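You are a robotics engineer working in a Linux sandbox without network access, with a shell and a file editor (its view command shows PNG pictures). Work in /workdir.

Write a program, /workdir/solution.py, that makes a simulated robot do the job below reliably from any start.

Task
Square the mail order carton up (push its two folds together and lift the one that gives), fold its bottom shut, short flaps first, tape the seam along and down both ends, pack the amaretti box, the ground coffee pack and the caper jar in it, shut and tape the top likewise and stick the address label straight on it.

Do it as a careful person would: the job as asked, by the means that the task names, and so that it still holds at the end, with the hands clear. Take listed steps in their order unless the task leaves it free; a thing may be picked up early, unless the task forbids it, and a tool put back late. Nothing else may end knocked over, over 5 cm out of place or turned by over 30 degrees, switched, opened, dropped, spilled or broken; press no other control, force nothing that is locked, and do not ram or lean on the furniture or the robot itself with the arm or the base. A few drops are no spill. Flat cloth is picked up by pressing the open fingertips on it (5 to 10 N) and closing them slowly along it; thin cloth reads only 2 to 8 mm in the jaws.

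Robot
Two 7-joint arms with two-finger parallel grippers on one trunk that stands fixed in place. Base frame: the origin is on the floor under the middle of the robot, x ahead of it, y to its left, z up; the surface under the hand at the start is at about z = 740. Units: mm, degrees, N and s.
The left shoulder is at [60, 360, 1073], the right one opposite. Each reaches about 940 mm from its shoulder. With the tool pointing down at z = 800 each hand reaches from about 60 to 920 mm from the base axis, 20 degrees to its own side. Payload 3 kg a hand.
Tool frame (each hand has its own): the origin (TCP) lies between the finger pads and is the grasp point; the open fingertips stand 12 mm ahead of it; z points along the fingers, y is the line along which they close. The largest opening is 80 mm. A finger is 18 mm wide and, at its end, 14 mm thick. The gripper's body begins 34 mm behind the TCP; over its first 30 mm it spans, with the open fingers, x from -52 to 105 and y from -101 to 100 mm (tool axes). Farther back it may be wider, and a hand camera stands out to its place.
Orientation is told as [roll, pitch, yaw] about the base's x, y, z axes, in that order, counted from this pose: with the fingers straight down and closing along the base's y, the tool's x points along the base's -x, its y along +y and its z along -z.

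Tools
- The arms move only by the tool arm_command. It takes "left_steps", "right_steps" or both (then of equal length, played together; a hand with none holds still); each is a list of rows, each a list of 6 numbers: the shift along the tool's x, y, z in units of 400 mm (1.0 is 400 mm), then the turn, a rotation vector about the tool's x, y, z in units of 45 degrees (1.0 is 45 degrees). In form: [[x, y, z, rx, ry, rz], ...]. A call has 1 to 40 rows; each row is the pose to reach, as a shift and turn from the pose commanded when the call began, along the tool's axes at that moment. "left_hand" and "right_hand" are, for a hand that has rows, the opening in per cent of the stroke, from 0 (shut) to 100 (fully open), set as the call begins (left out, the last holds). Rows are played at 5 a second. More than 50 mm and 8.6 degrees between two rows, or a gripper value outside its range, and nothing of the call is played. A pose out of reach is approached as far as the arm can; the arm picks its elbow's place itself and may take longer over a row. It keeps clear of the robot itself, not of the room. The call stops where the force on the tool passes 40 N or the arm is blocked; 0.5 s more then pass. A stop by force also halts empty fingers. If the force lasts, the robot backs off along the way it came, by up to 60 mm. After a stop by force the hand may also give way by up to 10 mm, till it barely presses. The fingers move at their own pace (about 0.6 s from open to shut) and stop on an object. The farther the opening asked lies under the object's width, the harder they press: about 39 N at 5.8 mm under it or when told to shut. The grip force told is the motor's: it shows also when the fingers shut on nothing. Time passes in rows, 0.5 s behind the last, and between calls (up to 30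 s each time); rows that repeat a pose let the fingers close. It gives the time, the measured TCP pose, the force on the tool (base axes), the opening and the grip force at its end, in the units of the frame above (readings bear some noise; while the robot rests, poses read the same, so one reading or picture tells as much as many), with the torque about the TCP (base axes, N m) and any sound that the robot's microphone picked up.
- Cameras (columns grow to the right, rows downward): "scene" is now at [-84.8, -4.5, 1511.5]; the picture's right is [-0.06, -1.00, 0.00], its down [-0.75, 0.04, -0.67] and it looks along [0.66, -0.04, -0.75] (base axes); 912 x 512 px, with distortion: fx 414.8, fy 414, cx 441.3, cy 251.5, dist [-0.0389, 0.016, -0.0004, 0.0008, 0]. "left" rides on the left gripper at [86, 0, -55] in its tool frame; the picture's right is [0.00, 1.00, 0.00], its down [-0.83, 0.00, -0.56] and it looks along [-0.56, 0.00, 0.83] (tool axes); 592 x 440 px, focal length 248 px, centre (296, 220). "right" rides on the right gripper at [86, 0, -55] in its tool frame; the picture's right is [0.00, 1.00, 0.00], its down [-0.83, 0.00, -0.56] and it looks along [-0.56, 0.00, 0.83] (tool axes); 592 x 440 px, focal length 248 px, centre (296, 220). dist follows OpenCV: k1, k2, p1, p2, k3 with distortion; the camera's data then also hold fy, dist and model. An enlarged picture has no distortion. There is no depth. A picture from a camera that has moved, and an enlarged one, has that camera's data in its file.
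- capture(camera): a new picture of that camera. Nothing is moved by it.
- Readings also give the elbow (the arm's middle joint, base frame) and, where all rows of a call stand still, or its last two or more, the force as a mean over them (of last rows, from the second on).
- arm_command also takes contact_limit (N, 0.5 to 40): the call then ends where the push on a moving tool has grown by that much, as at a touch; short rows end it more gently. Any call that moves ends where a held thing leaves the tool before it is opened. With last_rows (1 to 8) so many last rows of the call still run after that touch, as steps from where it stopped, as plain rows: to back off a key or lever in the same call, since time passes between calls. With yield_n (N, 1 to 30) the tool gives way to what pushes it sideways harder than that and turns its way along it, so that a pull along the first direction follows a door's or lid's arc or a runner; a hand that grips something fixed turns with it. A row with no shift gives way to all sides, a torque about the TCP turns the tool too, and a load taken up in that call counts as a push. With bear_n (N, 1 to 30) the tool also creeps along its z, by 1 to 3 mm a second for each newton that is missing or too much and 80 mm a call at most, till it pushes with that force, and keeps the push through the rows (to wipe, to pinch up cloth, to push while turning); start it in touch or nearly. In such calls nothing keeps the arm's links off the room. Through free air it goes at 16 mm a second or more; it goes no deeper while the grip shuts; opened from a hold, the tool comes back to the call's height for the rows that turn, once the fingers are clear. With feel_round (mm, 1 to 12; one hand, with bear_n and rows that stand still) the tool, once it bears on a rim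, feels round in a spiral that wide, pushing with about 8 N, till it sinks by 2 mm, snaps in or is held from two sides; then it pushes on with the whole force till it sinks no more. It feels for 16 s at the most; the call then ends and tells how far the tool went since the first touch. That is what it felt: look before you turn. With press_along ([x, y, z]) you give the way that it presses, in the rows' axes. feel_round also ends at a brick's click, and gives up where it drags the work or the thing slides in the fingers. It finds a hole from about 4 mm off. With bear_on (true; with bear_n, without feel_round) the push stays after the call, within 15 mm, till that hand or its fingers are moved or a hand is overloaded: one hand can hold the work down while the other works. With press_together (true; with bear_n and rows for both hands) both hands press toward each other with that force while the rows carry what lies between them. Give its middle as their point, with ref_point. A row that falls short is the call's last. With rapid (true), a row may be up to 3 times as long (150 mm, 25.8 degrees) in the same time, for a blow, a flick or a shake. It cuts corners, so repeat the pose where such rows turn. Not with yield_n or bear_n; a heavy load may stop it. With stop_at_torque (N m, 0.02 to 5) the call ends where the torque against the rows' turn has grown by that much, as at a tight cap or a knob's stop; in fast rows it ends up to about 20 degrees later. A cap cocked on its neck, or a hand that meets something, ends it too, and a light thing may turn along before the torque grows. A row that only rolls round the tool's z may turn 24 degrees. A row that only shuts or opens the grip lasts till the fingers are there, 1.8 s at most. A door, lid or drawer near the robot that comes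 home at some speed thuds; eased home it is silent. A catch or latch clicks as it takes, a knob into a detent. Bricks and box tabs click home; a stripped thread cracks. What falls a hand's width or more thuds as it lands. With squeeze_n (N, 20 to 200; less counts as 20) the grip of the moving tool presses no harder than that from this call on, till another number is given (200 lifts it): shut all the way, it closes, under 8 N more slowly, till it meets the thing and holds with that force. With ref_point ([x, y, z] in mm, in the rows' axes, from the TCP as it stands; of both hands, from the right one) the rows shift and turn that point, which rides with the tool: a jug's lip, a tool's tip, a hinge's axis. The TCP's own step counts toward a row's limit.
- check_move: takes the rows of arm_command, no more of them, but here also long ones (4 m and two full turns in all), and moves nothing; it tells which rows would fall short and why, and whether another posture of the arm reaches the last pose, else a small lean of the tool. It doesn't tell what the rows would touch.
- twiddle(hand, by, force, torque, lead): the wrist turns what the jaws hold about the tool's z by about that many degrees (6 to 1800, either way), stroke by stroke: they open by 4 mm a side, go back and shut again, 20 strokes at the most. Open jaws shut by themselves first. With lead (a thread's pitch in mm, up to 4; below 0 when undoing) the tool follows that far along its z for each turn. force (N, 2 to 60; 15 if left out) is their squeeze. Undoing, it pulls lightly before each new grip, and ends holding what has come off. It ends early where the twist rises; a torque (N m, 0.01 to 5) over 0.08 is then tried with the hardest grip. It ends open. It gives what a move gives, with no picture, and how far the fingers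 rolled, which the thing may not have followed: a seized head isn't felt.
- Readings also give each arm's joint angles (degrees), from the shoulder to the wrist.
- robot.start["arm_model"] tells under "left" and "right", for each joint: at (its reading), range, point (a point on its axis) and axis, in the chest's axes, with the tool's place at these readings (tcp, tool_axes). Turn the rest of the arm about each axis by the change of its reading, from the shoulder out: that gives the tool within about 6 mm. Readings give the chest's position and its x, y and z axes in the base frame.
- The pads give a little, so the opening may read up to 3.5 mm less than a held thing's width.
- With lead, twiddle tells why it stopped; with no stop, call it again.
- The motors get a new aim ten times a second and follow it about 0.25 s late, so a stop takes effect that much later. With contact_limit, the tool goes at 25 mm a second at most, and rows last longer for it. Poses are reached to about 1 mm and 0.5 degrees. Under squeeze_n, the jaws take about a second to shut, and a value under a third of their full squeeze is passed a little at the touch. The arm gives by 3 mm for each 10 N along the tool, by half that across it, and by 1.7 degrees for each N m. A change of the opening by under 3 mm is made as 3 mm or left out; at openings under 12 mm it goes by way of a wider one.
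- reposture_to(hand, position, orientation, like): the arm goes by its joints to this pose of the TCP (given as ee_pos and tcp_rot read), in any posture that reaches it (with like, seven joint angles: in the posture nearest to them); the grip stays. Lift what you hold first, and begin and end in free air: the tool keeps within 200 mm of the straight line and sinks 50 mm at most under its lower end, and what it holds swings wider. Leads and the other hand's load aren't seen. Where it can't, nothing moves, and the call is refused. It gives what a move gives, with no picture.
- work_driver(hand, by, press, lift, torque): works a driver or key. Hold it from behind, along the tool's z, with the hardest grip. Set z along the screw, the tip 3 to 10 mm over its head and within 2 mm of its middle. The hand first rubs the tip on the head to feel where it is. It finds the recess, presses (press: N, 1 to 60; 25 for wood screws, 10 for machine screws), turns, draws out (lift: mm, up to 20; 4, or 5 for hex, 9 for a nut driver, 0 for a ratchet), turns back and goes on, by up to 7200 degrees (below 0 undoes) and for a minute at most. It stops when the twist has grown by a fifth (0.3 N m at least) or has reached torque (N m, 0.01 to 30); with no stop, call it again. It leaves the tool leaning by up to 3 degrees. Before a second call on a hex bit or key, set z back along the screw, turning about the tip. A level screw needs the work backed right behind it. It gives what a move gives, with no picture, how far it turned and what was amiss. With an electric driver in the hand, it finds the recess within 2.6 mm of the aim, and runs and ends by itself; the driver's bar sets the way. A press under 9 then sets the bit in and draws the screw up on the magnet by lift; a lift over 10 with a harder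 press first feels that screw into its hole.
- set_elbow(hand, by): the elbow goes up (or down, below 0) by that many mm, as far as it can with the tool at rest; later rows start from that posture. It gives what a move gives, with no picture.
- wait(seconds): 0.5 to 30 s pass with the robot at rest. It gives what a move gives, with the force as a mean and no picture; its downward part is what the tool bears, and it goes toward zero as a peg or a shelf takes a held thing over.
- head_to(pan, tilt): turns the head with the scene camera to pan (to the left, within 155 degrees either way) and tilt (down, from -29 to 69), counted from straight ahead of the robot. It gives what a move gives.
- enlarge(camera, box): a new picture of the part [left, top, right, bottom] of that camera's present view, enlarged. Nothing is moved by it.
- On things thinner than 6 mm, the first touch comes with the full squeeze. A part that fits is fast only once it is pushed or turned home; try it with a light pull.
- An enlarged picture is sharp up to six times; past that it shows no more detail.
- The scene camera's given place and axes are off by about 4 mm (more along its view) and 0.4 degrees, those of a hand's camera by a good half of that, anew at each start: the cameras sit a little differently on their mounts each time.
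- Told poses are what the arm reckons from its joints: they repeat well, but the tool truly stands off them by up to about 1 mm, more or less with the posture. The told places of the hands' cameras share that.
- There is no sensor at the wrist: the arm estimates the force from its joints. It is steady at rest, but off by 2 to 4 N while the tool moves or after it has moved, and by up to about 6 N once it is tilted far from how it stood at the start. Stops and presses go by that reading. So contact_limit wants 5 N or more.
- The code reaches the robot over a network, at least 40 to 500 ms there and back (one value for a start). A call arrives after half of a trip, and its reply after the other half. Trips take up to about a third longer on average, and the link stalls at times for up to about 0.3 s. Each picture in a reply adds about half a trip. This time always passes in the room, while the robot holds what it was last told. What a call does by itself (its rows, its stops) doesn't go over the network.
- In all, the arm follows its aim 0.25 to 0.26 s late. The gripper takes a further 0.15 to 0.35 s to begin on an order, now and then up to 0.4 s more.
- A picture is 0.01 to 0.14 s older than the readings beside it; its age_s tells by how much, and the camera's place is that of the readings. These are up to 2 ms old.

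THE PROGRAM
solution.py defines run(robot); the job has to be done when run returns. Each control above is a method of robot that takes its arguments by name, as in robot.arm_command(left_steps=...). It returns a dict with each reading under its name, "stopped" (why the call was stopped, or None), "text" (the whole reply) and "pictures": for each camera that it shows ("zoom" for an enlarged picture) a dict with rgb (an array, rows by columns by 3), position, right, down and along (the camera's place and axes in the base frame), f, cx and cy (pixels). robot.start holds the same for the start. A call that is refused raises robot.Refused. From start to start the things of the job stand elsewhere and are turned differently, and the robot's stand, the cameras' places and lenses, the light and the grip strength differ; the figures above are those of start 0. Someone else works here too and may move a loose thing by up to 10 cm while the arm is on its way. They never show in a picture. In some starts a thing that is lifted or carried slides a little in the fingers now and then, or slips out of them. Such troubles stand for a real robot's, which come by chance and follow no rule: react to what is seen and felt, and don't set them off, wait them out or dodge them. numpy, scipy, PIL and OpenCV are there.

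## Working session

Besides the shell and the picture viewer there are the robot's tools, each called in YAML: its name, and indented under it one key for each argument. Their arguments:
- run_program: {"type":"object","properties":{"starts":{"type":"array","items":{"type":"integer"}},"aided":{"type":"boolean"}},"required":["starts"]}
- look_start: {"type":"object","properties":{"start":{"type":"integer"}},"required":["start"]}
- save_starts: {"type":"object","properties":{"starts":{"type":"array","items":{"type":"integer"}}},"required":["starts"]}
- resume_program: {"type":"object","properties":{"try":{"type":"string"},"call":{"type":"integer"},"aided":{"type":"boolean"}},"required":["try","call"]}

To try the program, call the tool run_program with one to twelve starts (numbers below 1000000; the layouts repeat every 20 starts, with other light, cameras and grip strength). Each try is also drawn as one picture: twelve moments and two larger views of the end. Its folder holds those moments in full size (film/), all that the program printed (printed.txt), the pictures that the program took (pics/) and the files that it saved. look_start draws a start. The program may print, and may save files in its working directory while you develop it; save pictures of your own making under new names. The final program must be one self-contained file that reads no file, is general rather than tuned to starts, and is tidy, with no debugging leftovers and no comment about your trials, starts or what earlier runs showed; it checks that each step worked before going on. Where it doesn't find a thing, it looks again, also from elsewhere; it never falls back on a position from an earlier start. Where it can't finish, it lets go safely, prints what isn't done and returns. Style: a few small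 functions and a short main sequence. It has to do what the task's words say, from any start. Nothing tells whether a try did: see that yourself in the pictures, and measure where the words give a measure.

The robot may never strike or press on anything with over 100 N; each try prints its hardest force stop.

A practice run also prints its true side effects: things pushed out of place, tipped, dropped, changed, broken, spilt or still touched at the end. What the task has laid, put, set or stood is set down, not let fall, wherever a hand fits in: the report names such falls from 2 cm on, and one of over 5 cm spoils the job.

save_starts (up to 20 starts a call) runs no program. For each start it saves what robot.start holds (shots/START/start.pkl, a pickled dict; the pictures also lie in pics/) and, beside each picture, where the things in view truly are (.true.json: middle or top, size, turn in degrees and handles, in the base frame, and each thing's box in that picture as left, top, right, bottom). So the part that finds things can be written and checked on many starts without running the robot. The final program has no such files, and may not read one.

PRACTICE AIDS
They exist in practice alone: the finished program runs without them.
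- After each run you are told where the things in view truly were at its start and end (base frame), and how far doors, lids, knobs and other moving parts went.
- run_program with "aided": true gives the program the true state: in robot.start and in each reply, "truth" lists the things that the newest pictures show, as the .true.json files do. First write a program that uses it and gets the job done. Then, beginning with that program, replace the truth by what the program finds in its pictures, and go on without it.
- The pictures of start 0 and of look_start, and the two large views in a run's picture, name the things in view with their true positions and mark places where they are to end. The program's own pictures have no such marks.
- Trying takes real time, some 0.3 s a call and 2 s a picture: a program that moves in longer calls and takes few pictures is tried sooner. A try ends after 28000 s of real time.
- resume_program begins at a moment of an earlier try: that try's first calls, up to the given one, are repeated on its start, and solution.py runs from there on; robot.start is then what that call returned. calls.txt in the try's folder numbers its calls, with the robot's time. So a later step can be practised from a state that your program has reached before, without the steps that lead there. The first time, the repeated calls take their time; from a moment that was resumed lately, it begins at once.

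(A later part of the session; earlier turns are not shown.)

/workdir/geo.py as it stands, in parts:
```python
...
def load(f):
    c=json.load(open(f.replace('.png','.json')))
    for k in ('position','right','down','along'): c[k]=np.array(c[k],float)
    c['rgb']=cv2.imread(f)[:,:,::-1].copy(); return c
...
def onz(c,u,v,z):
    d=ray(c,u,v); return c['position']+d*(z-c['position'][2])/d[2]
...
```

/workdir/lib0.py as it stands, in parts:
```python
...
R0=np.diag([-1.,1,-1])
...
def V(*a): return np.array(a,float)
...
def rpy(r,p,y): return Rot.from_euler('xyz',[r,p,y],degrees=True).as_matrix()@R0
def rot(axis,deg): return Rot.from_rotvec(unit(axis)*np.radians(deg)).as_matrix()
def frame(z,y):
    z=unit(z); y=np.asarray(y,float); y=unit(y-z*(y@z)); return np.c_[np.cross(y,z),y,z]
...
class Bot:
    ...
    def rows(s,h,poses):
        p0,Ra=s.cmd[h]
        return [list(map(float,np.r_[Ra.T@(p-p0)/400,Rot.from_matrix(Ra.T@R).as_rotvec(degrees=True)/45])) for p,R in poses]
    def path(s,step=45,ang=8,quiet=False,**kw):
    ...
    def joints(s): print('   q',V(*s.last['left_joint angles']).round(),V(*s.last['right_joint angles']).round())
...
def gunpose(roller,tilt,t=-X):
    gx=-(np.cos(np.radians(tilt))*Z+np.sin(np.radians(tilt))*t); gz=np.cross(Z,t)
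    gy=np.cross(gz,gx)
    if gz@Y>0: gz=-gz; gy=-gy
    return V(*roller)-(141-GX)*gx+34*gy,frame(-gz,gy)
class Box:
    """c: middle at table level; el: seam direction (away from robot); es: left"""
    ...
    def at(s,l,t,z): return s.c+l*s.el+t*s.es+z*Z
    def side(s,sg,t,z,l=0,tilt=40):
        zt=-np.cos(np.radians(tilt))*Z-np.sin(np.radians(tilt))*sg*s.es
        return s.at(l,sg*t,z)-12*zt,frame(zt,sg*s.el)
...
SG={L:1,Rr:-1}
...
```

View /workdir/v/m.png

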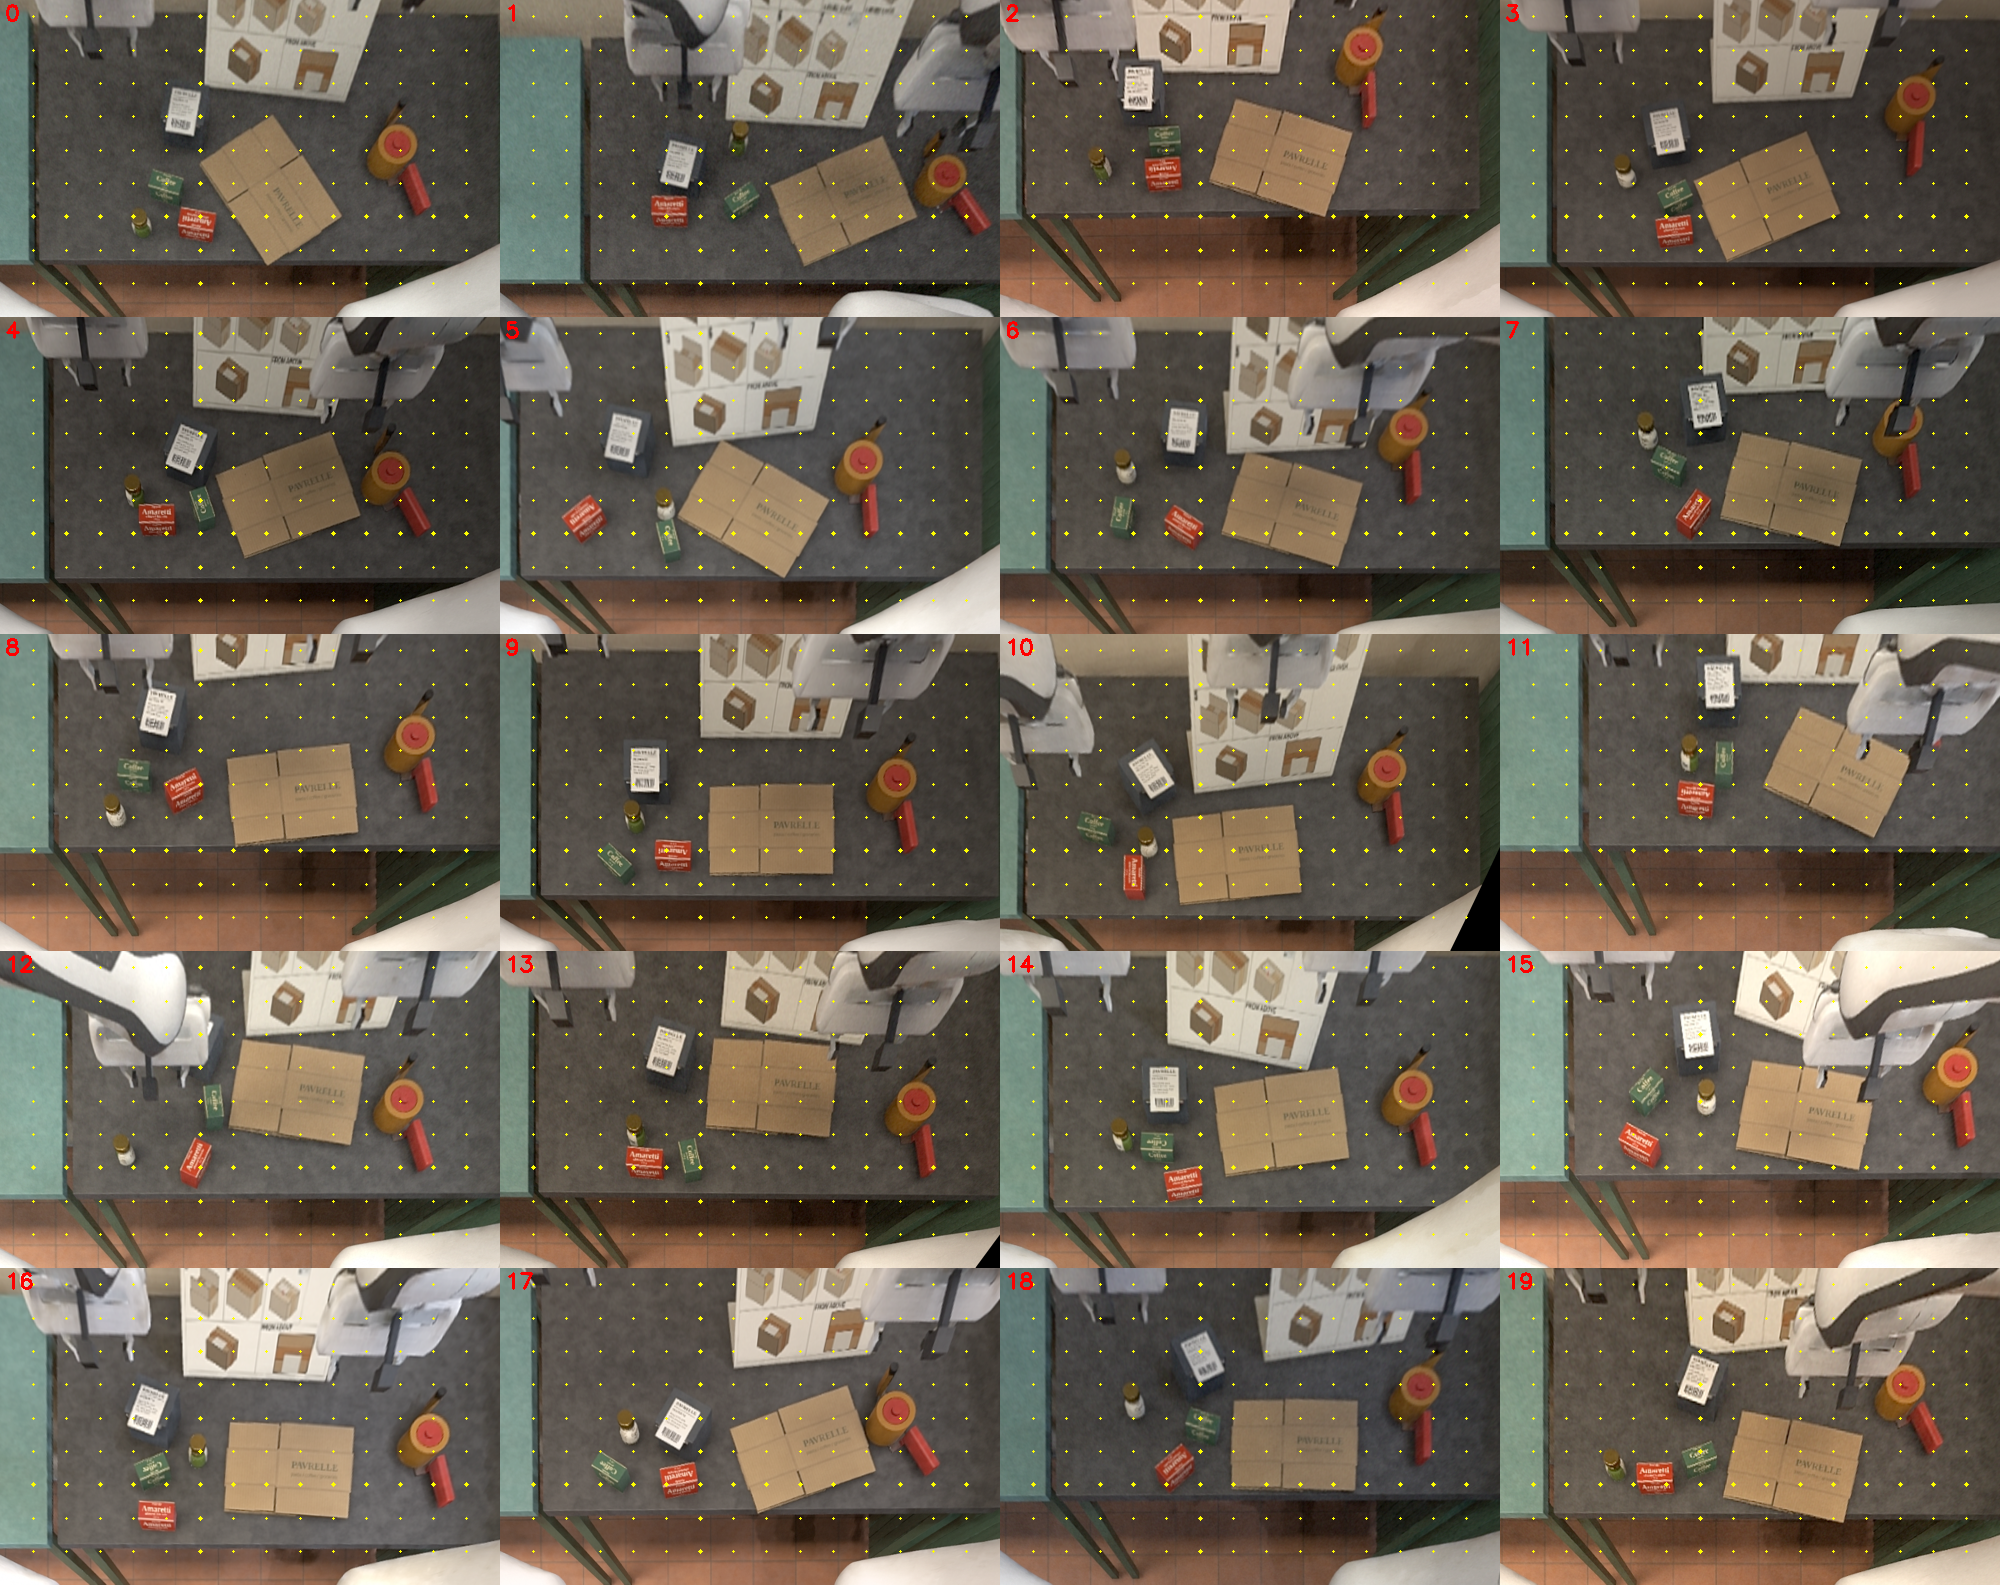

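```bash
cd /workdir
cat lib0.py - > solution.py <<'E'
import re
def run(robot):
    b=Bot(robot)
    b.path(left=[((480,330,1080),R0)],right=[((480,-420,1080),R0)]); b.joints()
    def chk(**kw):
        try: r=robot.check_move(**{h+'_steps':b.rows(h,[(V(*p),R) for p,R in v]) for h,v in kw.items()})
        except robot.Refused as e: print(e); return 'R'
        return r['text']
    def stages(B):
        S={}
        def P(sg,l,z,t=3,tilt=18):
            p,R=B.side(sg,t,z,-sg*l,tilt); return p-sg*54*B.el,R
        S['short']={h:[P(SG[h],*a) for a in [(135,310,120),(130,225),(70,215),(92,146),(130,150),(62,96)]] for h in SG}
        S['long']={h:[B.side(SG[h],*a) for a in [(140,310),(100,245),(32,192),(175,130),(80,170),(32,117)]] for h in SG}
        for H in (187.5,112):
            S['tape%d'%H]={Rr:[gunpose(B.at(l,s,H+1.8+z),t) for l,z,t,s in [(100,90,30,-250),(150,10,10,-150),(145,-45,0,0),(119,-45,0,0),(110,10,10,0),(-80,10,15,0),(-118,-9,15,0),(-117,-25,44,0),(-117,-50,44,0),(-122,-50,24,0),(-150,-30,24,-70)]]}
        def Q(sg,g,h0,h1,Rf,a,gap):
            T=rot(B.es,a); a_=np.radians(a); return B.at(0,0,h0*np.cos(a_)+h1*np.sin(a_)+12)+T@B.R@(V(*g)+(0,sg*(92+gap),0)),T@Rf
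        S['turn']={h:[B.side(SG[h],180,280)]+[Q(SG[h],(-68,0,75),94.7,114,B.side(SG[h],0,0,tilt=82)[1],a,0) for a in (0,45,90)]+[Q(SG[h],(-15.5,0,68),114,94.7,rot(B.es,-90)@B.side(SG[h],0,0,tilt=78)[1]@rot(Z,180),a,0) for a in (0,45,90)] for h in SG}
        S['pack']={L:[(B.at(53,15,230),R0),(B.at(53,15,77),R0),(B.at(0,-43,230),rpy(0,0,-90)),(B.at(0,-43,69),rpy(0,0,-90)),(B.at(-53,15,230),rpy(0,0,-179)),(B.at(-53,15,77),rpy(0,0,-179))]}
        Rl=frame(V(np.cos(.87),0,-np.sin(.87)),-Z)
        S['label']={Rr:[((480,-300,1050),frame(-Z,-X)),(B.at(0,-35,244),Rl),(B.at(-39,-35,142),Rl),(B.at(-85,-35,164),Rl)]}
        return S
    out={}
    for x in (480,510,540,580,620,660):
        for y in (-80,-130,-180,-230,-280):
            for n,kw in stages(Box((x,y),0)).items(): out['%s %d %d'%(n,x,y)]=chk(**kw)
    json.dump(out,open('chk.json','w'))
E
```

```text
(no output)
```

run_program:
  starts: [9]
  aided: true

```text
start 9: the program ran to its end; ended at 27 s after 211 calls; force stops 0; side effects: none; picture: runs/044_start9/film.png
truly, at the start (base frame, mm): mail order carton middle [560.0, -135.0, 742.0], turned -90.0 degrees; amaretti box middle [468.0, 77.0, 765.0], turned 88.0 degrees; mail order carton inside top [510.0, -135.0, 818.0], turned -90.0 degrees; ground coffee pack middle [444.0, 243.0, 762.0], turned -133.0 degrees; caper jar middle [576.0, 191.0, 770.0], turned 104.0 degrees; address label middle [665.0, 150.0, 815.0], turned -90.0 degrees; label feeder middle [691.0, 150.0, 777.0], turned -90.0 degrees; mail order carton back bottom flap middle [466.0, -285.0, 751.0], turned to 0.0 degrees (shut 90.0, open 0.0); mail order carton back wall middle [560.0, -285.0, 751.0], turned to 178.0 degrees (shut 90.0, open 0.0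); mail order carton front bottom flap middle [466.0, -135.0, 742.0], turned to 0.0 degrees (shut 90.0, open 0.0); mail order carton left bottom flap middle [470.0, -100.0, 748.0], turned to 0.0 degrees (shut 90.0, open 0.0); mail order carton left wall middle [560.0, -100.0, 748.0], turned to 2.0 degrees (shut 90.0, open 0.0); mail order carton back top flap middle [654.0, -285.0, 751.0], turned to 0.0 degrees (shut 90.0, open 0.0); mail order carton front top flap middle [654.0, -135.0, 742.0], turned to 0.0 degrees (shut 90.0, open 0.0); mail order carton left top flap middle [650.0, -100.0, 748.0], turned to 0.0 degrees (shut 90.0, open 0.0)
truly, at the end (base frame, mm): mail order carton middle [560.0, -135.0, 742.0], turned -90.0 degrees; amaretti box middle [468.0, 77.0, 765.0], turned 88.0 degrees; mail order carton inside top [510.0, -135.0, 818.0], turned -90.0 degrees; ground coffee pack middle [444.0, 243.0, 762.0], turned -133.0 degrees; caper jar middle [576.0, 191.0, 770.0], turned 104.0 degrees; address label middle [665.0, 150.0, 815.0], turned -90.0 degrees; mail order carton back bottom flap middle [466.0, -285.0, 751.0], turned to 0.0 degrees (shut 90.0, open 0.0); mail order carton back wall middle [560.0, -285.0, 751.0], turned to 178.0 degrees (shut 90.0, open 0.0); red tape gun middle [634.0, -566.0, 769.0], turned 10.0 degrees; mail order carton back top flap middle [654.0, -285.0, 751.0], turned to 0.0 degrees (shut 90.0, open 0.0); label feeder middle [691.0, 150.0, 777.0], turned -90.0 degrees; mail order carton front bottom flap middle [466.0, -135.0, 742.0], turned to 0.0 degrees (shut 90.0, open 0.0)
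truly, parts that move: mail order carton back bottom flap turns from 90 (shut) to 0 (open) degrees: 0 at the start, 0 to 0 on the way, 0 at the end; mail order carton back wall turns from 90 (shut) to 0 (open) degrees: 178 at the start, 178 to 178 on the way, 178 at the end; mail order carton front bottom flap turns from 90 (shut) to 0 (open) degrees: 0 at the start, 0 to 0 on the way, 0 at the end; mail order carton left bottom flap turns from 90 (shut) to 0 (open) degrees: 0 at the start, 0 to 0 on the way, 0 at the end; mail order carton left wall turns from 90 (shut) to 0 (open) degrees: 2 at the start, 2 to 2 on the way, 2 at the end; mail order carton back top flap turns from 90 (shut) to 0 (open) degrees: 0 at the start, 0 to 0 on the way, 0 at the end; mail order carton front top flap turns from 90 (shut) to 0 (open) degrees: 0 at the start, 0 to 0 on the way, 0 at the end; mail order carton left top flap turns from 90 (shut) to 0 (open) degrees: 0 at the start, 0 to 0 on the way, 0 at the end
   q [  5. -22.  -1. 141.  -0.  62.   4.] [ -0. -22.  -7. 140.  -3.  62.  -6.]
```

```bash
cd /workdir; python3 - <<'E'
import json,glob
o=json.load(open(sorted(glob.glob('runs/*/chk.json'))[-1]))
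seen=set()
for k,v in o.items():
    if v[:25] not in seen and len(seen)<6: seen.add(v[:25]); print(k,'::',v[:500].replace('\n',' '))
E
```

```text
short 480 -80 :: every row is in reach
tape187 480 -80 :: right hand would fall short: row 8, 9, 10, 11 (row 8: joint 4 at its end (1 is at the shoulder); short by 44.0 mm and 14.0 degrees; another posture of the arm reaches the last pose)
pack 480 -230 :: left hand would fall short: row 3, 4 (row 3: the arm would meet the other arm; short by 12.0 mm and 6.0 degrees; another posture of the arm reaches the last pose)
```

```bash
cd /workdir; cat > chk.py <<'E'
import json,glob,re
o=json.load(open(sorted(glob.glob('runs/*/chk.json'))[-1]))
names=list(dict.fromkeys(k.split()[0] for k in o)); xs=list(dict.fromkeys(k.split()[1] for k in o)); ys=list(dict.fromkeys(k.split()[2] for k in o))
def f(v):
    if v.startswith('every'): return '.'
    out=[]
    for m in re.finditer(r'(left|right) hand would fall short: row ([\d, ]+)\(row \d+: ([^;]*); short by ([\d.]+) mm and ([\d.]+)',v):
        why=m[3]; why='j'+why[6] if why.startswith('joint') else ('arm' if 'other arm' in why else why[:14])
        out.append('%s%s:%s:%d'%(m[1][0],m[2].replace(' ','')[:7],why,float(m[4])))
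    return '/'.join(out) or v[:30]
for n in names:
    print(n,ys)
    for x in xs:
        r=[f(o['%s %s %s'%(n,x,y)]) for y in ys]
        if any(a!='.' for a in r): print('  ',x,' | '.join(r))
E
python3 chk.py
```

```text
short ['-80', '-130', '-180', '-230', '-280']
   660 r1,2,5:the arm is str:10 | r1:the arm is str:6 | r1:the arm is str:5 | r1:the arm is str:8 | r1:the arm is str:12
long ['-80', '-130', '-180', '-230', '-280']
tape187 ['-80', '-130', '-180', '-230', '-280']
   480 r8,9,10,:j4:44 | r8,9,10,:j4:62 | r8,9,10,:j4:61 | r8,9,11:j4:46 | r9:the arm would :17
   510 . | r8,9,10:j4:28 | r8,9,10:j4:29 | . | .
tape112 ['-80', '-130', '-180', '-230', '-280']
   480 r8,11:j4:12 | r8,9,10,:j4:51 | r8,9,10:j4:54 | r8:j4:35 | .
   510 . | r8:j4:12 | r8:j4:12 | . | .
turn ['-80', '-130', '-180', '-230', '-280']
pack ['-80', '-130', '-180', '-230', '-280']
   480 . | . | . | l3,4:arm:12 | l3,4,5,6:arm:115
   510 . | . | . | . | l3,4,5,6:the arm is str:89
   540 . | . | . | . | l1,2,3,4:the arm is str:27
   580 . | . | . | l1,2,3,4:the arm is str:15 | l1,2,3,4:the arm is str:58
   620 . | . | l1,3,4:the arm is str:9 | l1,2,3,4:the arm is str:49 | l1,2,3,4:the arm is str:90
   660 . | l1,2:the arm is str:11 | l1,2,3,4:the arm is str:46 | l1,2,3,4:the arm is str:83 | l1,2,3,4:the arm is str:123
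label ['-80', '-130', '-180', '-230', '-280']
```

```bash
cd /workdir
awk '/^def run/{p=1} p' runs/013_start0/solution.py; ls runs/013_start0/pics; python3 - <<'E'
from geo import *
import json,glob
c=load('runs/040_start9/pics/453_zoom.png'); k=c['rgb'].shape[1]/850
for u,v in [(107,422),(556,399)]: print(onz(c,u*k,v*k,740))
for u,v in [(86,58),(580,41)]: print(onz(c,u*k,v*k,1005))
for s in range(20):
    T={}
    for f in glob.glob(f'shots/{s}/pics/*.true.json'):
        for t in json.load(open(f))['things']: T[t['name']]=t
    print(s,[ (n[:6],T[n].get('foot_top_z'),T[n].get('size')) for n in ('caper jar','carton leaflet') if n in T])
E
```

```text
def run(robot):
    b=Bot(robot)
    b.path(left=[((450,420,1100),R0)],right=[((450,-560,1100),R0)])
    b.note(robot.head_to(pan=-10,tilt=48))
    b.snap('scene')
    b.path(left=[((600,130,1020),rpy(0,25,0))],right=[((600,-560,1020),rpy(0,25,0))])
    b.snap(L); b.snap(Rr)
    b.go(Rr,(620,-230,1050),rpy(0,20,0))
    b.snap(Rr)
    b.go(Rr,(700,-300,1050),rpy(0,-20,0))
    b.snap(Rr)
    json.dump(b.T,open('truth.json','w'))
000_left.json
000_left.png
000_right.json
000_right.png
000_scene.json
000_scene.png
003_scene.json
003_scene.png
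005_left.json
005_left.png
006_right.json
006_right.png
009_right.json
009_right.png
011_right.json
011_right.png
[840.9  -2.5 740. ]
[ 839.9 -423.6  740. ]
[ 981.7   -4.7 1005. ]
[ 978.1 -419.5 1005. ]
0 [('caper ', [740.0, 800.0], [52.0, 52.0, 60.0])]
1 [('caper ', [740.0, 800.0], [52.0, 52.0, 60.0])]
2 [('caper ', [740.0, 800.0], [52.0, 52.0, 60.0])]
3 [('caper ', [740.0, 800.0], [52.0, 52.0, 60.0])]
4 [('caper ', [740.0, 800.0], [52.0, 52.0, 60.0])]
5 [('caper ', [740.0, 800.0], [52.0, 52.0, 60.0]), ('carton', [740.0, 1005.0], [420.0, 193.0, 265.0])]
6 [('caper ', [740.0, 800.0], [52.0, 52.0, 60.0])]
7 [('caper ', [740.0, 800.0], [52.0, 52.0, 60.0])]
8 [('caper ', [740.0, 800.0], [52.0, 52.0, 60.0])]
9 [('caper ', [740.0, 800.0], [52.0, 52.0, 60.0])]
10 [('caper ', [740.0, 800.0], [52.0, 52.0, 60.0]), ('carton', [740.0, 1005.0], [420.0, 193.0, 265.0])]
11 [('caper ', [740.0, 800.0], [52.0, 52.0, 60.0])]
12 [('caper ', [740.0, 800.0], [52.0, 52.0, 60.0])]
13 [('caper ', [740.0, 800.0], [52.0, 52.0, 60.0])]
14 [('caper ', [740.0, 800.0], [52.0, 52.0, 60.0]), ('carton', [740.0, 1005.0], [420.0, 193.0, 265.0])]
15 [('caper ', [740.0, 800.0], [52.0, 52.0, 60.0])]
16 [('caper ', [740.0, 800.0], [52.0, 52.0, 60.0])]
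17 [('caper ', [740.0, 800.0], [52.0, 52.0, 60.0])]
18 [('caper ', [740.0, 800.0], [52.0, 52.0, 60.0])]
19 [('caper ', [740.0, 800.0], [52.0, 52.0, 60.0])]
```

```bash
cd /workdir; cut -c1-210 runs/005_start9/printed.txt | grep -v '^\[ *-\?[0-9]*\.' | head -40; echo; cut -c1-210 runs/006_start9/printed.txt; echo; cut -c1-210 runs/007_start9/printed.txt; echo; cut -c1-200 runs/014_start9/printed.txt; echo; cut -c1-200 runs/016_start9/printed.txt | head -30
```

```text
[1]  t=3.8 l p[559.5  -3.3 810.3] r[  0. -10. -90.] F[0.1 0.2 1.4] o63.9 | r p[ 559.8 -416.5  810.5] r[  0. -10.  90.] F[-1.1 -0.7 -0.1] o63.9
   q [ 18.  34.  17. 116.  -2.  26. -56.] [   6.   22.  -12.  134.   31.   30. -124.]
  [3] stopped in row 5 (left hand): the force on the tool changed by as much as was asked; the commanded pose now lies on the row's line, as far along as the tool got
[3]  t=6.4 l p[559.8  -3.2 753.6] r[  0. -10. -90.] F[-0.5  1.4  1.3] o63.9 | r p[ 559.4 -415.7  762.2] r[  0. -10.  90.] F[0.3 2.5 0.2] o63.9
  [4] stopped in row 4 (right hand): the force on the tool changed by as much as was asked; the commanded pose now lies on the row's line, as far along as the tool got
[4]  t=7.9 l p[559.8  -3.5 753.8] r[  0. -10. -90.] F[-0.1  1.1  1.7] o63.9 | r p[ 558.9 -415.4  753.6] r[  0. -10.  90.] F[-1.   1.5  1.3] o63.9
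[9]  t=11.4 l p[559.6 -12.9 755.6] r[  0. -10. -90.] F[0.2 0.7 0.4] o63.9 | r p[ 559.5 -407.4  755.5] r[  0. -10.  90.] F[-0.8  0.9  1.1] o63.9
[11]  t=13.3 l p[559.6 -13.  755.6] r[  0. -10. -90.] F[0.1 0.7 0.3] o63.9 | r p[ 560.  -404.9  755.6] r[  0. -10.  90.] F[-0.7  1.   1. ] o63.9
[13]  t=15.3 l p[559.7 -12.7 755.6] r[  0. -10. -90.] F[0.3 1.9 0.2] o63.9 | r p[ 559.5 -404.   755.7] r[  0. -10.  90.] F[-0.2 -0.3  1. ] o63.9
[15]  t=17.2 l p[559.7 -11.7 755.6] r[  0. -10. -90.] F[0.3 3.6 0.1] o63.9 | r p[ 559.7 -403.   755.8] r[  0. -10.  90.] F[-0.3 -2.3  1.1] o63.9
[17]  t=19.1 l p[559.7 -11.2 755.5] r[ -0. -10. -90.] F[0.2 4.3 0.5] o63.9 | r p[ 560.  -402.1  756.2] r[  0. -10.  90.] F[-0.1 -3.3  0.8] o63.9
    bbf=0 btf=0 bw=178 fbf=0 ftf=0 lbf=0 ltf=0 lw=2 rbf=0 rtf=0 rw=2 ([560.0, -132.0, 742.0], -90.0, 0) ([510.0, -132.0, 819.0], -90.0)
[19]  t=20.5 l p[560.  -10.7 755. ] r[ -0. -10. -90.] F[0.8 4.8 0. ] o63.9 | r p[ 558.9 -400.7  775.9] r[  0. -10.  90.] F[-0.9 -3.  -1.5] o63.9
    bbf=0 btf=0 bw=178 fbf=0 ftf=0 lbf=0 ltf=0 lw=2 rbf=0 rtf=0 rw=2 ([560.0, -131.0, 747.0], -90.0, 3) ([511.0, -128.0, 824.0], -90.0)
[21]  t=22.4 l p[560.4  -7.  754.9] r[ -0. -10. -90.] F[-0.7 13.6 -0.2] o63.9 | r p[ 560.  -391.7  815.5] r[ -0. -10.  90.] F[ -2.2 -11.1  -0.7] o63.9
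    bbf=0 btf=0 bw=169 fbf=0 ftf=0 lbf=0 ltf=0 lw=10 rbf=0 rtf=0 rw=10 ([561.0, -127.0, 752.0], -90.0, 5) ([511.0, -120.0, 829.0], -90.0)
[23]  t=24.6 l p[559.6  -9.8 754.5] r[ -0. -10. -90.] F[-0.3  8.4 -1.9] o63.9 | r p[ 559.6 -358.5  858.9] r[ -0. -10.  90.] F[-1.6 -7.2  2.6] o63.9
    bbf=0 btf=0 bw=135 fbf=0 ftf=0 lbf=0 ltf=0 lw=44 rbf=0 rtf=0 rw=44 ([560.0, -132.0, 742.0], -90.0, 0) ([510.0, -132.0, 819.0], -90.0)

[1]  t=25.4 l p[559.6  -9.2 754.5] r[ -0. -10. -90.] F[-0.7 10.1 -1.4] o63.9 | r p[ 560.2 -366.3  850. ] r[ -0. -10.  90.] F[-0.8 -8.5  4.9] o63.9
[2]  t=26.2 l p[559.7  -9.1 754.6] r[ -0. -10. -90.] F[-0.8 10.4 -0.7] o63.9 | r p[ 560.2 -374.2  839.2] r[ -0. -10.  90.] F[-0.6 -7.5  4.7] o63.9
[3]  t=27.0 l p[559.7  -9.  754.7] r[ -0. -10. -90.] F[-1.  10.  -0.9] o63.9 | r p[ 560.3 -381.4  827.4] r[ -0. -10.  90.] F[ 0.1 -6.4  4.1] o63.9
[4]  t=27.8 l p[559.7  -9.1 754.9] r[ -0. -10. -90.] F[-1.4 10.3 -1. ] o63.9 | r p[ 560.1 -387.4  814.7] r[ -0. -10.  90.] F[-0.4 -6.3  3.4] o64.2
[5]  t=28.7 l p[559.8  -9.1 754.9] r[ -0. -10. -90.] F[-1.   9.5 -1. ] o63.9 | r p[ 559.4 -392.4  802. ] r[ -0. -10.  90.] F[-0.1 -7.8  4.5] o63.9
[5]  t=28.7 l p[559.8  -9.1 754.9] r[ -0. -10. -90.] F[-1.   9.5 -1. ] o63.9 | r p[ 559.4 -392.4  802. ] r[ -0. -10.  90.] F[-0.1 -7.8  4.5] o63.9
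    bbf=0 btf=0 bw=161 fbf=0 ftf=0 lbf=0 ltf=0 lw=18 rbf=0 ([560.0, -130.0, 742.0], -90.0, 0) ([510.0, -130.0, 819.0], -90.0)
[7]  t=30.7 l p[560.   -8.1 754.3] r[ -0. -10. -90.] F[-0.7 11.2 -2.2] o63.9 | r p[ 561.  -357.4  858.8] r[ -0. -10.  90.] F[ 0.1 -8.8  5. ] o63.9
[8]  t=32.3 l p[560.1  -6.8 754.8] r[ -0. -24. -90.] F[-2.2 10.7  1.8] o63.9 | r p[ 560.9 -357.2  859.2] r[ -0. -10.  90.] F[ 0.2 -9.3  6.7] o63.9
[9]  t=33.3 l p[560.1  -6.8 754.8] r[ -0. -24. -90.] F[-1.9 11.8  2.9] o63.9 | r p[ 560.5 -336.4  876.7] r[ -0. -10.  90.] F[-0.6 -6.3  5.2] o63.9
[10]  t=34.3 l p[560.2  -6.9 754.8] r[ -0. -24. -90.] F[-1.8 11.2  2.9] o63.9 | r p[ 560.8 -312.9  890.3] r[ -0. -10.  90.] F[-0.2 -5.8  7.8] o63.9
[11]  t=35.4 l p[560.2  -7.  754.8] r[ -0. -24. -90.] F[-1.1 10.6  2. ] o63.9 | r p[ 560.8 -294.5  897.5] r[ -0. -10.  90.] F[-2.2 -3.8  8.1] o63.9
[12]  t=36.4 l p[561.1  -5.8 754.7] r[  0. -25. -90.] F[ 0.1 12.2 -0.8] o64.2 | r p[ 560.6 -275.9  902.8] r[ -0. -10.  90.] F[-1.7 -8.8  8.8] o63.9
[12]  t=36.4 l p[561.1  -5.8 754.7] r[  0. -25. -90.] F[ 0.1 12.2 -0.8] o64.2 | r p[ 560.6 -275.9  902.8] r[ -0. -10.  90.] F[-1.7 -8.8  8.8] o63.9
    bbf=0 btf=0 bw=95 fbf=0 ftf=0 lbf=0 ltf=0 lw=84 rbf=0 rw=84 ([561.0, -138.0, 744.0], -90.0, 1) ([511.0, -139.0, 821.0], -90.0)
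  resync right [ 560.  -300.6  893. ] [ 560.4 -288.6  900.1] 0.1
  [14] stopped in row 2 (right hand): the force on the tool passed its limit at 40 N (the readings are from after the stop); the commanded pose is now the measured one
[14]  t=37.7 l p[560.   -9.2 755.5] r[ -0. -25. -90.] F[1.1 2.3 1.1] o63.9 | r p[ 560.4 -288.6  900.1] r[ -0. -10.  90.] F[-1.2 -1.5  1.5] o63.9
[15]  t=38.7 l p[559.8  -9.2 755.7] r[ -0. -25. -90.] F[0.5 2.4 3. ] o63.9 | r p[ 561.1 -326.2  885.1] r[ -0. -10.  90.] F[-0.5 -3.   6.9] o63.9
[16]  t=39.7 l p[560.   -8.8 756. ] r[  0. -25. -90.] F[0.3 3.3 4.7] o63.9 | r p[ 561.5 -348.   869.4] r[ -0. -10.  90.] F[-0.6 -5.7  5.8] o63.9
[17]  t=40.8 l p[560.   -8.9 756.1] r[  0. -25. -90.] F[0.4 2.7 4.9] o63.9 | r p[ 561.3 -366.5  850.2] r[ -0. -10.  90.] F[-0.4 -4.5  4.3] o63.9
[17]  t=40.8 l p[560.   -8.9 756.1] r[  0. -25. -90.] F[0.4 2.7 4.9] o63.9 | r p[ 561.3 -366.5  850.2] r[ -0. -10.  90.] F[-0.4 -4.5  4.3] o63.9
    bbf=0 btf=0 bw=140 fbf=0 ftf=0 lbf=0 ltf=0 lw=39 rbf=0 rw=39 ([560.0, -131.0, 742.0], -90.0, 0) ([511.0, -131.0, 818.0], -90.0)
[19]  t=51.5 l p[560.1  -8.6 756.1] r[  0. -25. -90.] F[0.9 3.1 4.6] o63.9 | r p[ 561.2 -366.3  850.1] r[ -0. -10.  90.] F[-0.5 -4.1  4. ] o63.9
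    bbf=0 btf=0 bw=140 fbf=0 ftf=0 lbf=0 ltf=0 lw=39 rbf=0 rw=39 ([561.0, -131.0, 742.0], -90.0, 0) ([511.0, -131.0, 818.0], -90.0)

[0]  t=36.4 l p[560.8  -5.8 754.8] r[  0. -25. -90.] F[ 0.1 12.2 -0.8] o64.2 | r p[ 560.8 -275.9  902.9] r[ -0. -10.  90.] F[-1.7 -8.8  8.8] o63.9
[1]  t=37.2 l p[559.9  -8.5 754.8] r[  0. -25. -90.] F[0.3 6.5 1.5] o63.9 | r p[ 560.2 -277.9  903.4] r[ -0. -10.  90.] F[-1.8 -3.3  3.1] o63.9
[2]  t=38.0 l p[559.5 -10.1 755. ] r[  0. -24. -90.] F[1.1 3.4 1.2] o63.9 | r p[ 559.8 -281.5  906.9] r[ -0. -10.  90.] F[-0.5 -0.7  1.7] o63.9
[3]  t=38.9 l p[559.5 -10.2 755.1] r[  0. -24. -90.] F[0.9 3.4 0.7] o63.9 | r p[ 559.4 -285.1  911.1] r[ -0. -10.  90.] F[ 0.3 -0.6  1.5] o63.9
[3]  t=38.9 l p[559.5 -10.2 755.1] r[  0. -24. -90.] F[0.9 3.4 0.7] o63.9 | r p[ 559.4 -285.1  911.1] r[ -0. -10.  90.] F[ 0.3 -0.6  1.5] o63.9
    bbf=0 btf=0 bw=102 fbf=0 ftf=0 lbf=0 ltf=0 lw=77 rbf=0 rtf=0 rw=77 ([559.0, -140.0, 746.0], -90.0, 2) ([510.0, -137.0, 823.0], -90.0)
[5]  t=41.9 l p[559.5 -10.4 754.9] r[  0. -24. -90.] F[1.  1.4 1.3] o63.9 | r p[ 560.3 -364.7  940.6] r[ -0. -10.  90.] F[-1.9  0.   0.9] o63.9
    bbf=0 btf=0 bw=148 fbf=0 ftf=0 lbf=0 ltf=0 lw=31 rbf=0 rtf=0 rw=31 ([558.0, -139.0, 742.0], -90.0, 0) ([509.0, -138.0, 818.0], -90.0)
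[7]  t=43.9 l p[559.6   8.3 854.5] r[  0. -24. -90.] F[ 0.5 -0.1  0.5] o63.9 | r p[ 560.5 -364.4  940.3] r[  0. -10.  90.] F[-1.9 -0.3  0.6] o63.9
    bbf=0 btf=0 bw=148 fbf=0 ftf=0 lbf=0 ltf=0 lw=31 rbf=0 rtf=0 rw=31 ([558.0, -139.0, 742.0], -90.0, 0) ([509.0, -138.0, 818.0], -90.0)
[9]  t=59.7 l p[559.3   8.2 855.5] r[  0. -24. -90.] F[ 0.4 -0.2  0.5] o63.9 | r p[ 560.4 -364.2  940.4] r[  0. -10.  90.] F[-2.  -0.3  0.7] o63.9
    bbf=0 btf=0 bw=148 fbf=0 ftf=0 lbf=0 ltf=0 lw=31 rbf=0 rtf=0 rw=31 ([558.0, -139.0, 742.0], -90.0, 0) ([509.0, -138.0, 818.0], -90.0)

[3]  t=67.0 l p[ 390.9 -266.4  881. ] r[ 56.  -0. -90.] F[ 0.   0.2 -0.6] o48.0 | r p[ 450.  -560.7 1100. ] r[0. 0. 0.] F[-1.8  1.5  0.1] o63.9
    bbf=0 btf=0 bw=148 fbf=0 ftf=0 lbf=0 ltf=0 lw=31 rbf=0 rtf=0 rw=31 ([558.0, -139.0, 742.0], -90.0, 0) ([509.0, -138.0, 818.0], -90.0)
[6]  t=70.0 l p[ 444.8 -266.6  826. ] r[ 55.  -0. -90.] F[-0.5  1.2  0.6] o48.0 | r p[ 449.7 -560.4 1099.7] r[0. 0. 0.] F[-2.1  1.7 -0.3] o63.9
    bbf=0 btf=0 bw=148 fbf=0 ftf=0 lbf=0 ltf=0 lw=31 rbf=0 rtf=0 rw=31 ([558.0, -139.0, 742.0], -90.0, 0) ([509.0, -138.0, 818.0], -90.0)
[8] shut t=72.6 l p[ 444.9 -266.4  826.4] r[ 56.   0. -90.] F[0.1 0.5 0.6] o4.2 | r p[ 449.7 -560.4 1099.7] r[0. 0. 0.] F[-2.2  1.7 -0.3] o63.9
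    bbf=-14 btf=0 bw=178 fbf=0 ftf=2 lbf=0 ltf=0 lw=2 rbf=0 rtf=1 rw=2 ([549.0, -117.0, 774.0], -91.0, 15) ([521.0, -117.0, 861.0], -91.0)
[10]  t=74.4 l p[ 450.3 -266.6  900.6] r[ 45.   0. -90.] F[ 0.1 -0.6  0.5] o3.3 | r p[ 449.7 -560.5 1099.6] r[0. 0. 0.] F[-1.8  1.1 -0.1] o63.9
    bbf=-8 btf=0 bw=176 fbf=0 ftf=2 lbf=0 ltf=0 lw=4 rbf=0 rtf=1 rw=4 ([530.0, -117.0, 816.0], -90.0, 36) ([535.0, -117.0, 907.0], -90.0)
[12]  t=77.6 l p[ 560.  -200.3 1010.3] r[  0.  -0. -90.] F[-0.9  1.3 -1. ] o3.3 | r p[ 449.5 -560.3 1099.8] r[-0.  0.  0.] F[-1.8  1.  -0.2] o63.9
    bbf=-1 btf=0 bw=156 fbf=0 ftf=1 lbf=0 ltf=0 lw=24 rbf=0 rtf=1 rw=24 ([499.0, -63.0, 892.0], -90.0, 88) ([573.0, -63.0, 945.0], -90.0)
[14]  t=82.0 l p[ 641. -100. 1005.] r[ 0. -0.  0.] F[-1.3 -0.6 -0.4] o3.3 | r p[ 449.6 -560.3 1099.7] r[0. 0. 0.] F[ 0.1  1.4 -0.6] o63.9
    bbf=-2 btf=0 bw=156 fbf=0 ftf=1 lbf=0 ltf=0 lw=23 rbf=0 rtf=1 rw=23 ([504.0, -162.0, 887.0], 0.0, 87) ([503.0, -88.0, 940.0], 0.0)
[16]  t=83.6 l p[ 640.8 -100.   988.5] r[ 0.  0. -0.] F[-0.9  1.2  0.2] o3.3 | r p[ 449.7 -560.3 1099.7] r[0. 0. 0.] F[ 0.2  1.3 -0.7] o63.9
    bbf=-1 btf=0 bw=156 fbf=0 ftf=1 lbf=0 ltf=0 lw=23 rbf=0 rtf=1 rw=23 ([502.0, -161.0, 871.0], 0.0, 88) ([502.0, -87.0, 924.0], 0.0)
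[18]  t=85.9 l p[ 640.7 -100.1  988.4] r[ 0.  0. -0.] F[-0.1  1.6  0.9] o49.5 | r p[ 449.7 -560.4 1099.7] r[0. 0. 0.] F[ 0.2  1.3 -0.7] o63.9
    bbf=-1 btf=0 bw=156 fbf=0 ftf=1 lbf=0 ltf=0 lw=23 rbf=0 rtf=1 rw=23 ([502.0, -157.0, 871.0], -1.0, 89) ([503.0, -81.0, 922.0], -1.0)
[21]  t=90.9 l p[ 450.8  299.6 1099.1] r[ 0.  0. -0.] F[-1.5  1.   0.2] o49.5 | r p[ 450.1 -560.4 1100. ] r[0. 0. 0.] F[-0.5  1.3  0.3] o63.9
    bbf=-1 btf=0 bw=156 fbf=0 ftf=1 lbf=0 ltf=0 lw=23 rbf=0 rtf=1 rw=23 ([502.0, -155.0, 871.0], -1.0, 90) ([503.0, -78.0, 921.0], -1.0)

  resync left [ 650. -235. 1005.] [ 605.7 -216.5 1006.7] 0.4
  resync left [ 650. -235.  988.] [ 606.3 -215.8 1006.7] 0.1
  resync left [ 606.3 -215.8 1066.7] [ 604.9 -215.1 1016.4] 0.2
[5]  t=85.8 l p[ 500.7  200.6 1100.5] r[  0.  -0. -90.] F[-1.1 -0.4  0.8] o30.3 | r p[ 449.9 -560.5 1099.6] r[0. 0. 0.] F[-1.2  1.3  0.6] o63.9
    bbf=-1 btf=0 bw=155 fbf=0 ftf=1 lbf=0 ltf=-1 lw=24 rbf=0 rtf=1 rw=24 ([542.0, -91.0, 871.0], -87.0, 90) ([619.0, -87.0, 921.0], -87.0)
[574. -47. 961.] [ 582. -269.  961.]
[7]  t=89.1 l p[ 578.8  -45.2 1053.3] r[  0.   0. -64.] F[-1.3  0.9  0.5] o24.3 | r p[ 577.8 -272.2 1054. ] r[  0.   0. -64.] F[ 0.3 -0.3  0. ] o24.0
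[8]  t=92.3 l p[579.  -45.2 983.3] r[  0.   0. -64.] F[-0.6  0.9  1.6] o24.3 | r p[ 578.  -271.4  983.5] r[  0.   0. -64.] F[-0.6 -0.1  1.3] o24.0
    bbf=-1 btf=0 bw=155 fbf=0 ftf=1 lbf=0 ltf=-1 lw=24 rbf=0 rtf=1 rw=24 ([542.0, -91.0, 871.0], -87.0, 90) ([619.0, -87.0, 921.0], -87.0)
   q [ 13.  27.  28.  98. -14.  59. -17.] [ -1.   3.  11. 129.  -0.  48.  74.]
[11]  t=95.3 l p[578.3 -47.1 994.7] r[  0.   0. -66.] F[-0.1  3.  -1. ] o3.3 | r p[ 579.1 -268.5  995.5] r[ -0.   0. -66.] F[-1.1 -1.3  0.8] o3.3
    bbf=-1 btf=0 bw=156 fbf=0 ftf=1 lbf=0 ltf=-1 lw=23 rbf=0 rtf=1 rw=23 ([545.0, -89.0, 883.0], -89.0, 90) ([622.0, -88.0, 933.0], -89.0)
[13] 60 t=97.8 l p[588.4 -47.8 994.7] r[  0.  -0. -35.] F[-2.3  2.5  0.1] o3.3 | r p[ 568.2 -268.7  995.4] r[  0.  -0. -35.] F[-0.5 -1.1  1.4] o3.3
    bbf=-1 btf=0 bw=120 fbf=0 ftf=1 lbf=0 ltf=-1 lw=59 rbf=0 rtf=1 rw=59 ([515.0, -115.0, 883.0], -95.0, 90) ([591.0, -121.0, 933.0], -95.0)
[ 17. -43.  23.] [-28.   0. -19.]
[15] 90 t=100.0 l p[596.1 -49.1 994.1] r[  0.  -0. -10.] F[-1.6  4.2 -0.4] o3.3 | r p[ 561.1 -267.4  996.1] r[ -0.  -0. -10.] F[-1.2 -1.   0.5] o3.3
    bbf=-1 btf=0 bw=90 fbf=0 ftf=1 lbf=1 ltf=-1 lw=89 rbf=0 rtf=1 rw=89 ([502.0, -146.0, 883.0], -99.0, 90) ([578.0, -158.0, 933.0], -99.0)
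[ 11. -33.  14.] [-31. -14. -27.]
[17] 120 t=102.2 l p[604.3 -51.1 994.7] r[ 0.  0. 16.] F[-1.5  3.5 -0.4] o3.3 | r p[ 552.6 -265.1  996.2] r[-0. -0. 16.] F[-0.2 -2.6  0.9] o3.3
    bbf=-1 btf=0 bw=60 fbf=0 ftf=1 lbf=1 ltf=-1 lw=120 rbf=0 rtf=1 rw=120 ([504.0, -179.0, 883.0], -104.0, 90) ([578.0, -197.0, 933.0], -104.0)
[ -3. -22.  15.] [-15. -15. -31.]
[19] 150 t=104.4 l p[609.6 -54.1 994.5] r[ 0. -0. 41.] F[-5.5  3.6  0.8] o6.6 | r p[ 546.1 -263.7  995.9] r[-1.  0. 41.] F[ 6.1 -3.3  1.2] o6.6
    bbf=-1 btf=0 bw=45 fbf=0 ftf=1 lbf=2 ltf=-1 lw=135 rbf=1 rtf=1 rw=135 ([510.0, -195.0, 883.0], -107.0, 89) ([583.0, -217.0, 933.0], -107.0)
[ 33. -13. -58.] [-31.   3. -83.]
[21] 165 t=106.0 l p[612.9 -55.4 994.7] r[ 0. -1. 53.] F[-7.2  6.7  1.2] o11.4 | r p[ 543.1 -263.7  996.6] r[-1.  0. 53.] F[ 7.3 -6.4  0.3] o11.4
    bbf=-1 btf=0 bw=45 fbf=0 ftf=1 lbf=3 ltf=-1 lw=135 rbf=2 rtf=1 rw=135 ([510.0, -195.0, 883.0], -108.0, 89) ([582.0, -217.0, 934.0], -108.0)
[ 37. -25. -66.] [ -44.    5. -119.]
[23] 130 t=108.4 l p[606.3 -51.7 995.1] r[ 0.  0. 25.] F[-0.9  2.2 -0.3] o3.3 | r p[ 549.6 -264.8  995.9] r[-0. -0. 25.] F[ 0.4 -1.9  1.8] o3.3
    bbf=-1 btf=0 bw=50 fbf=0 ftf=1 lbf=1 ltf=-1 lw=129 rbf=0 rtf=1 rw=129 ([507.0, -190.0, 884.0], -105.0, 90) ([581.0, -210.0, 933.0], -105.0)
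[ 22. -10.   7.] [-12. -16. -20.]
```

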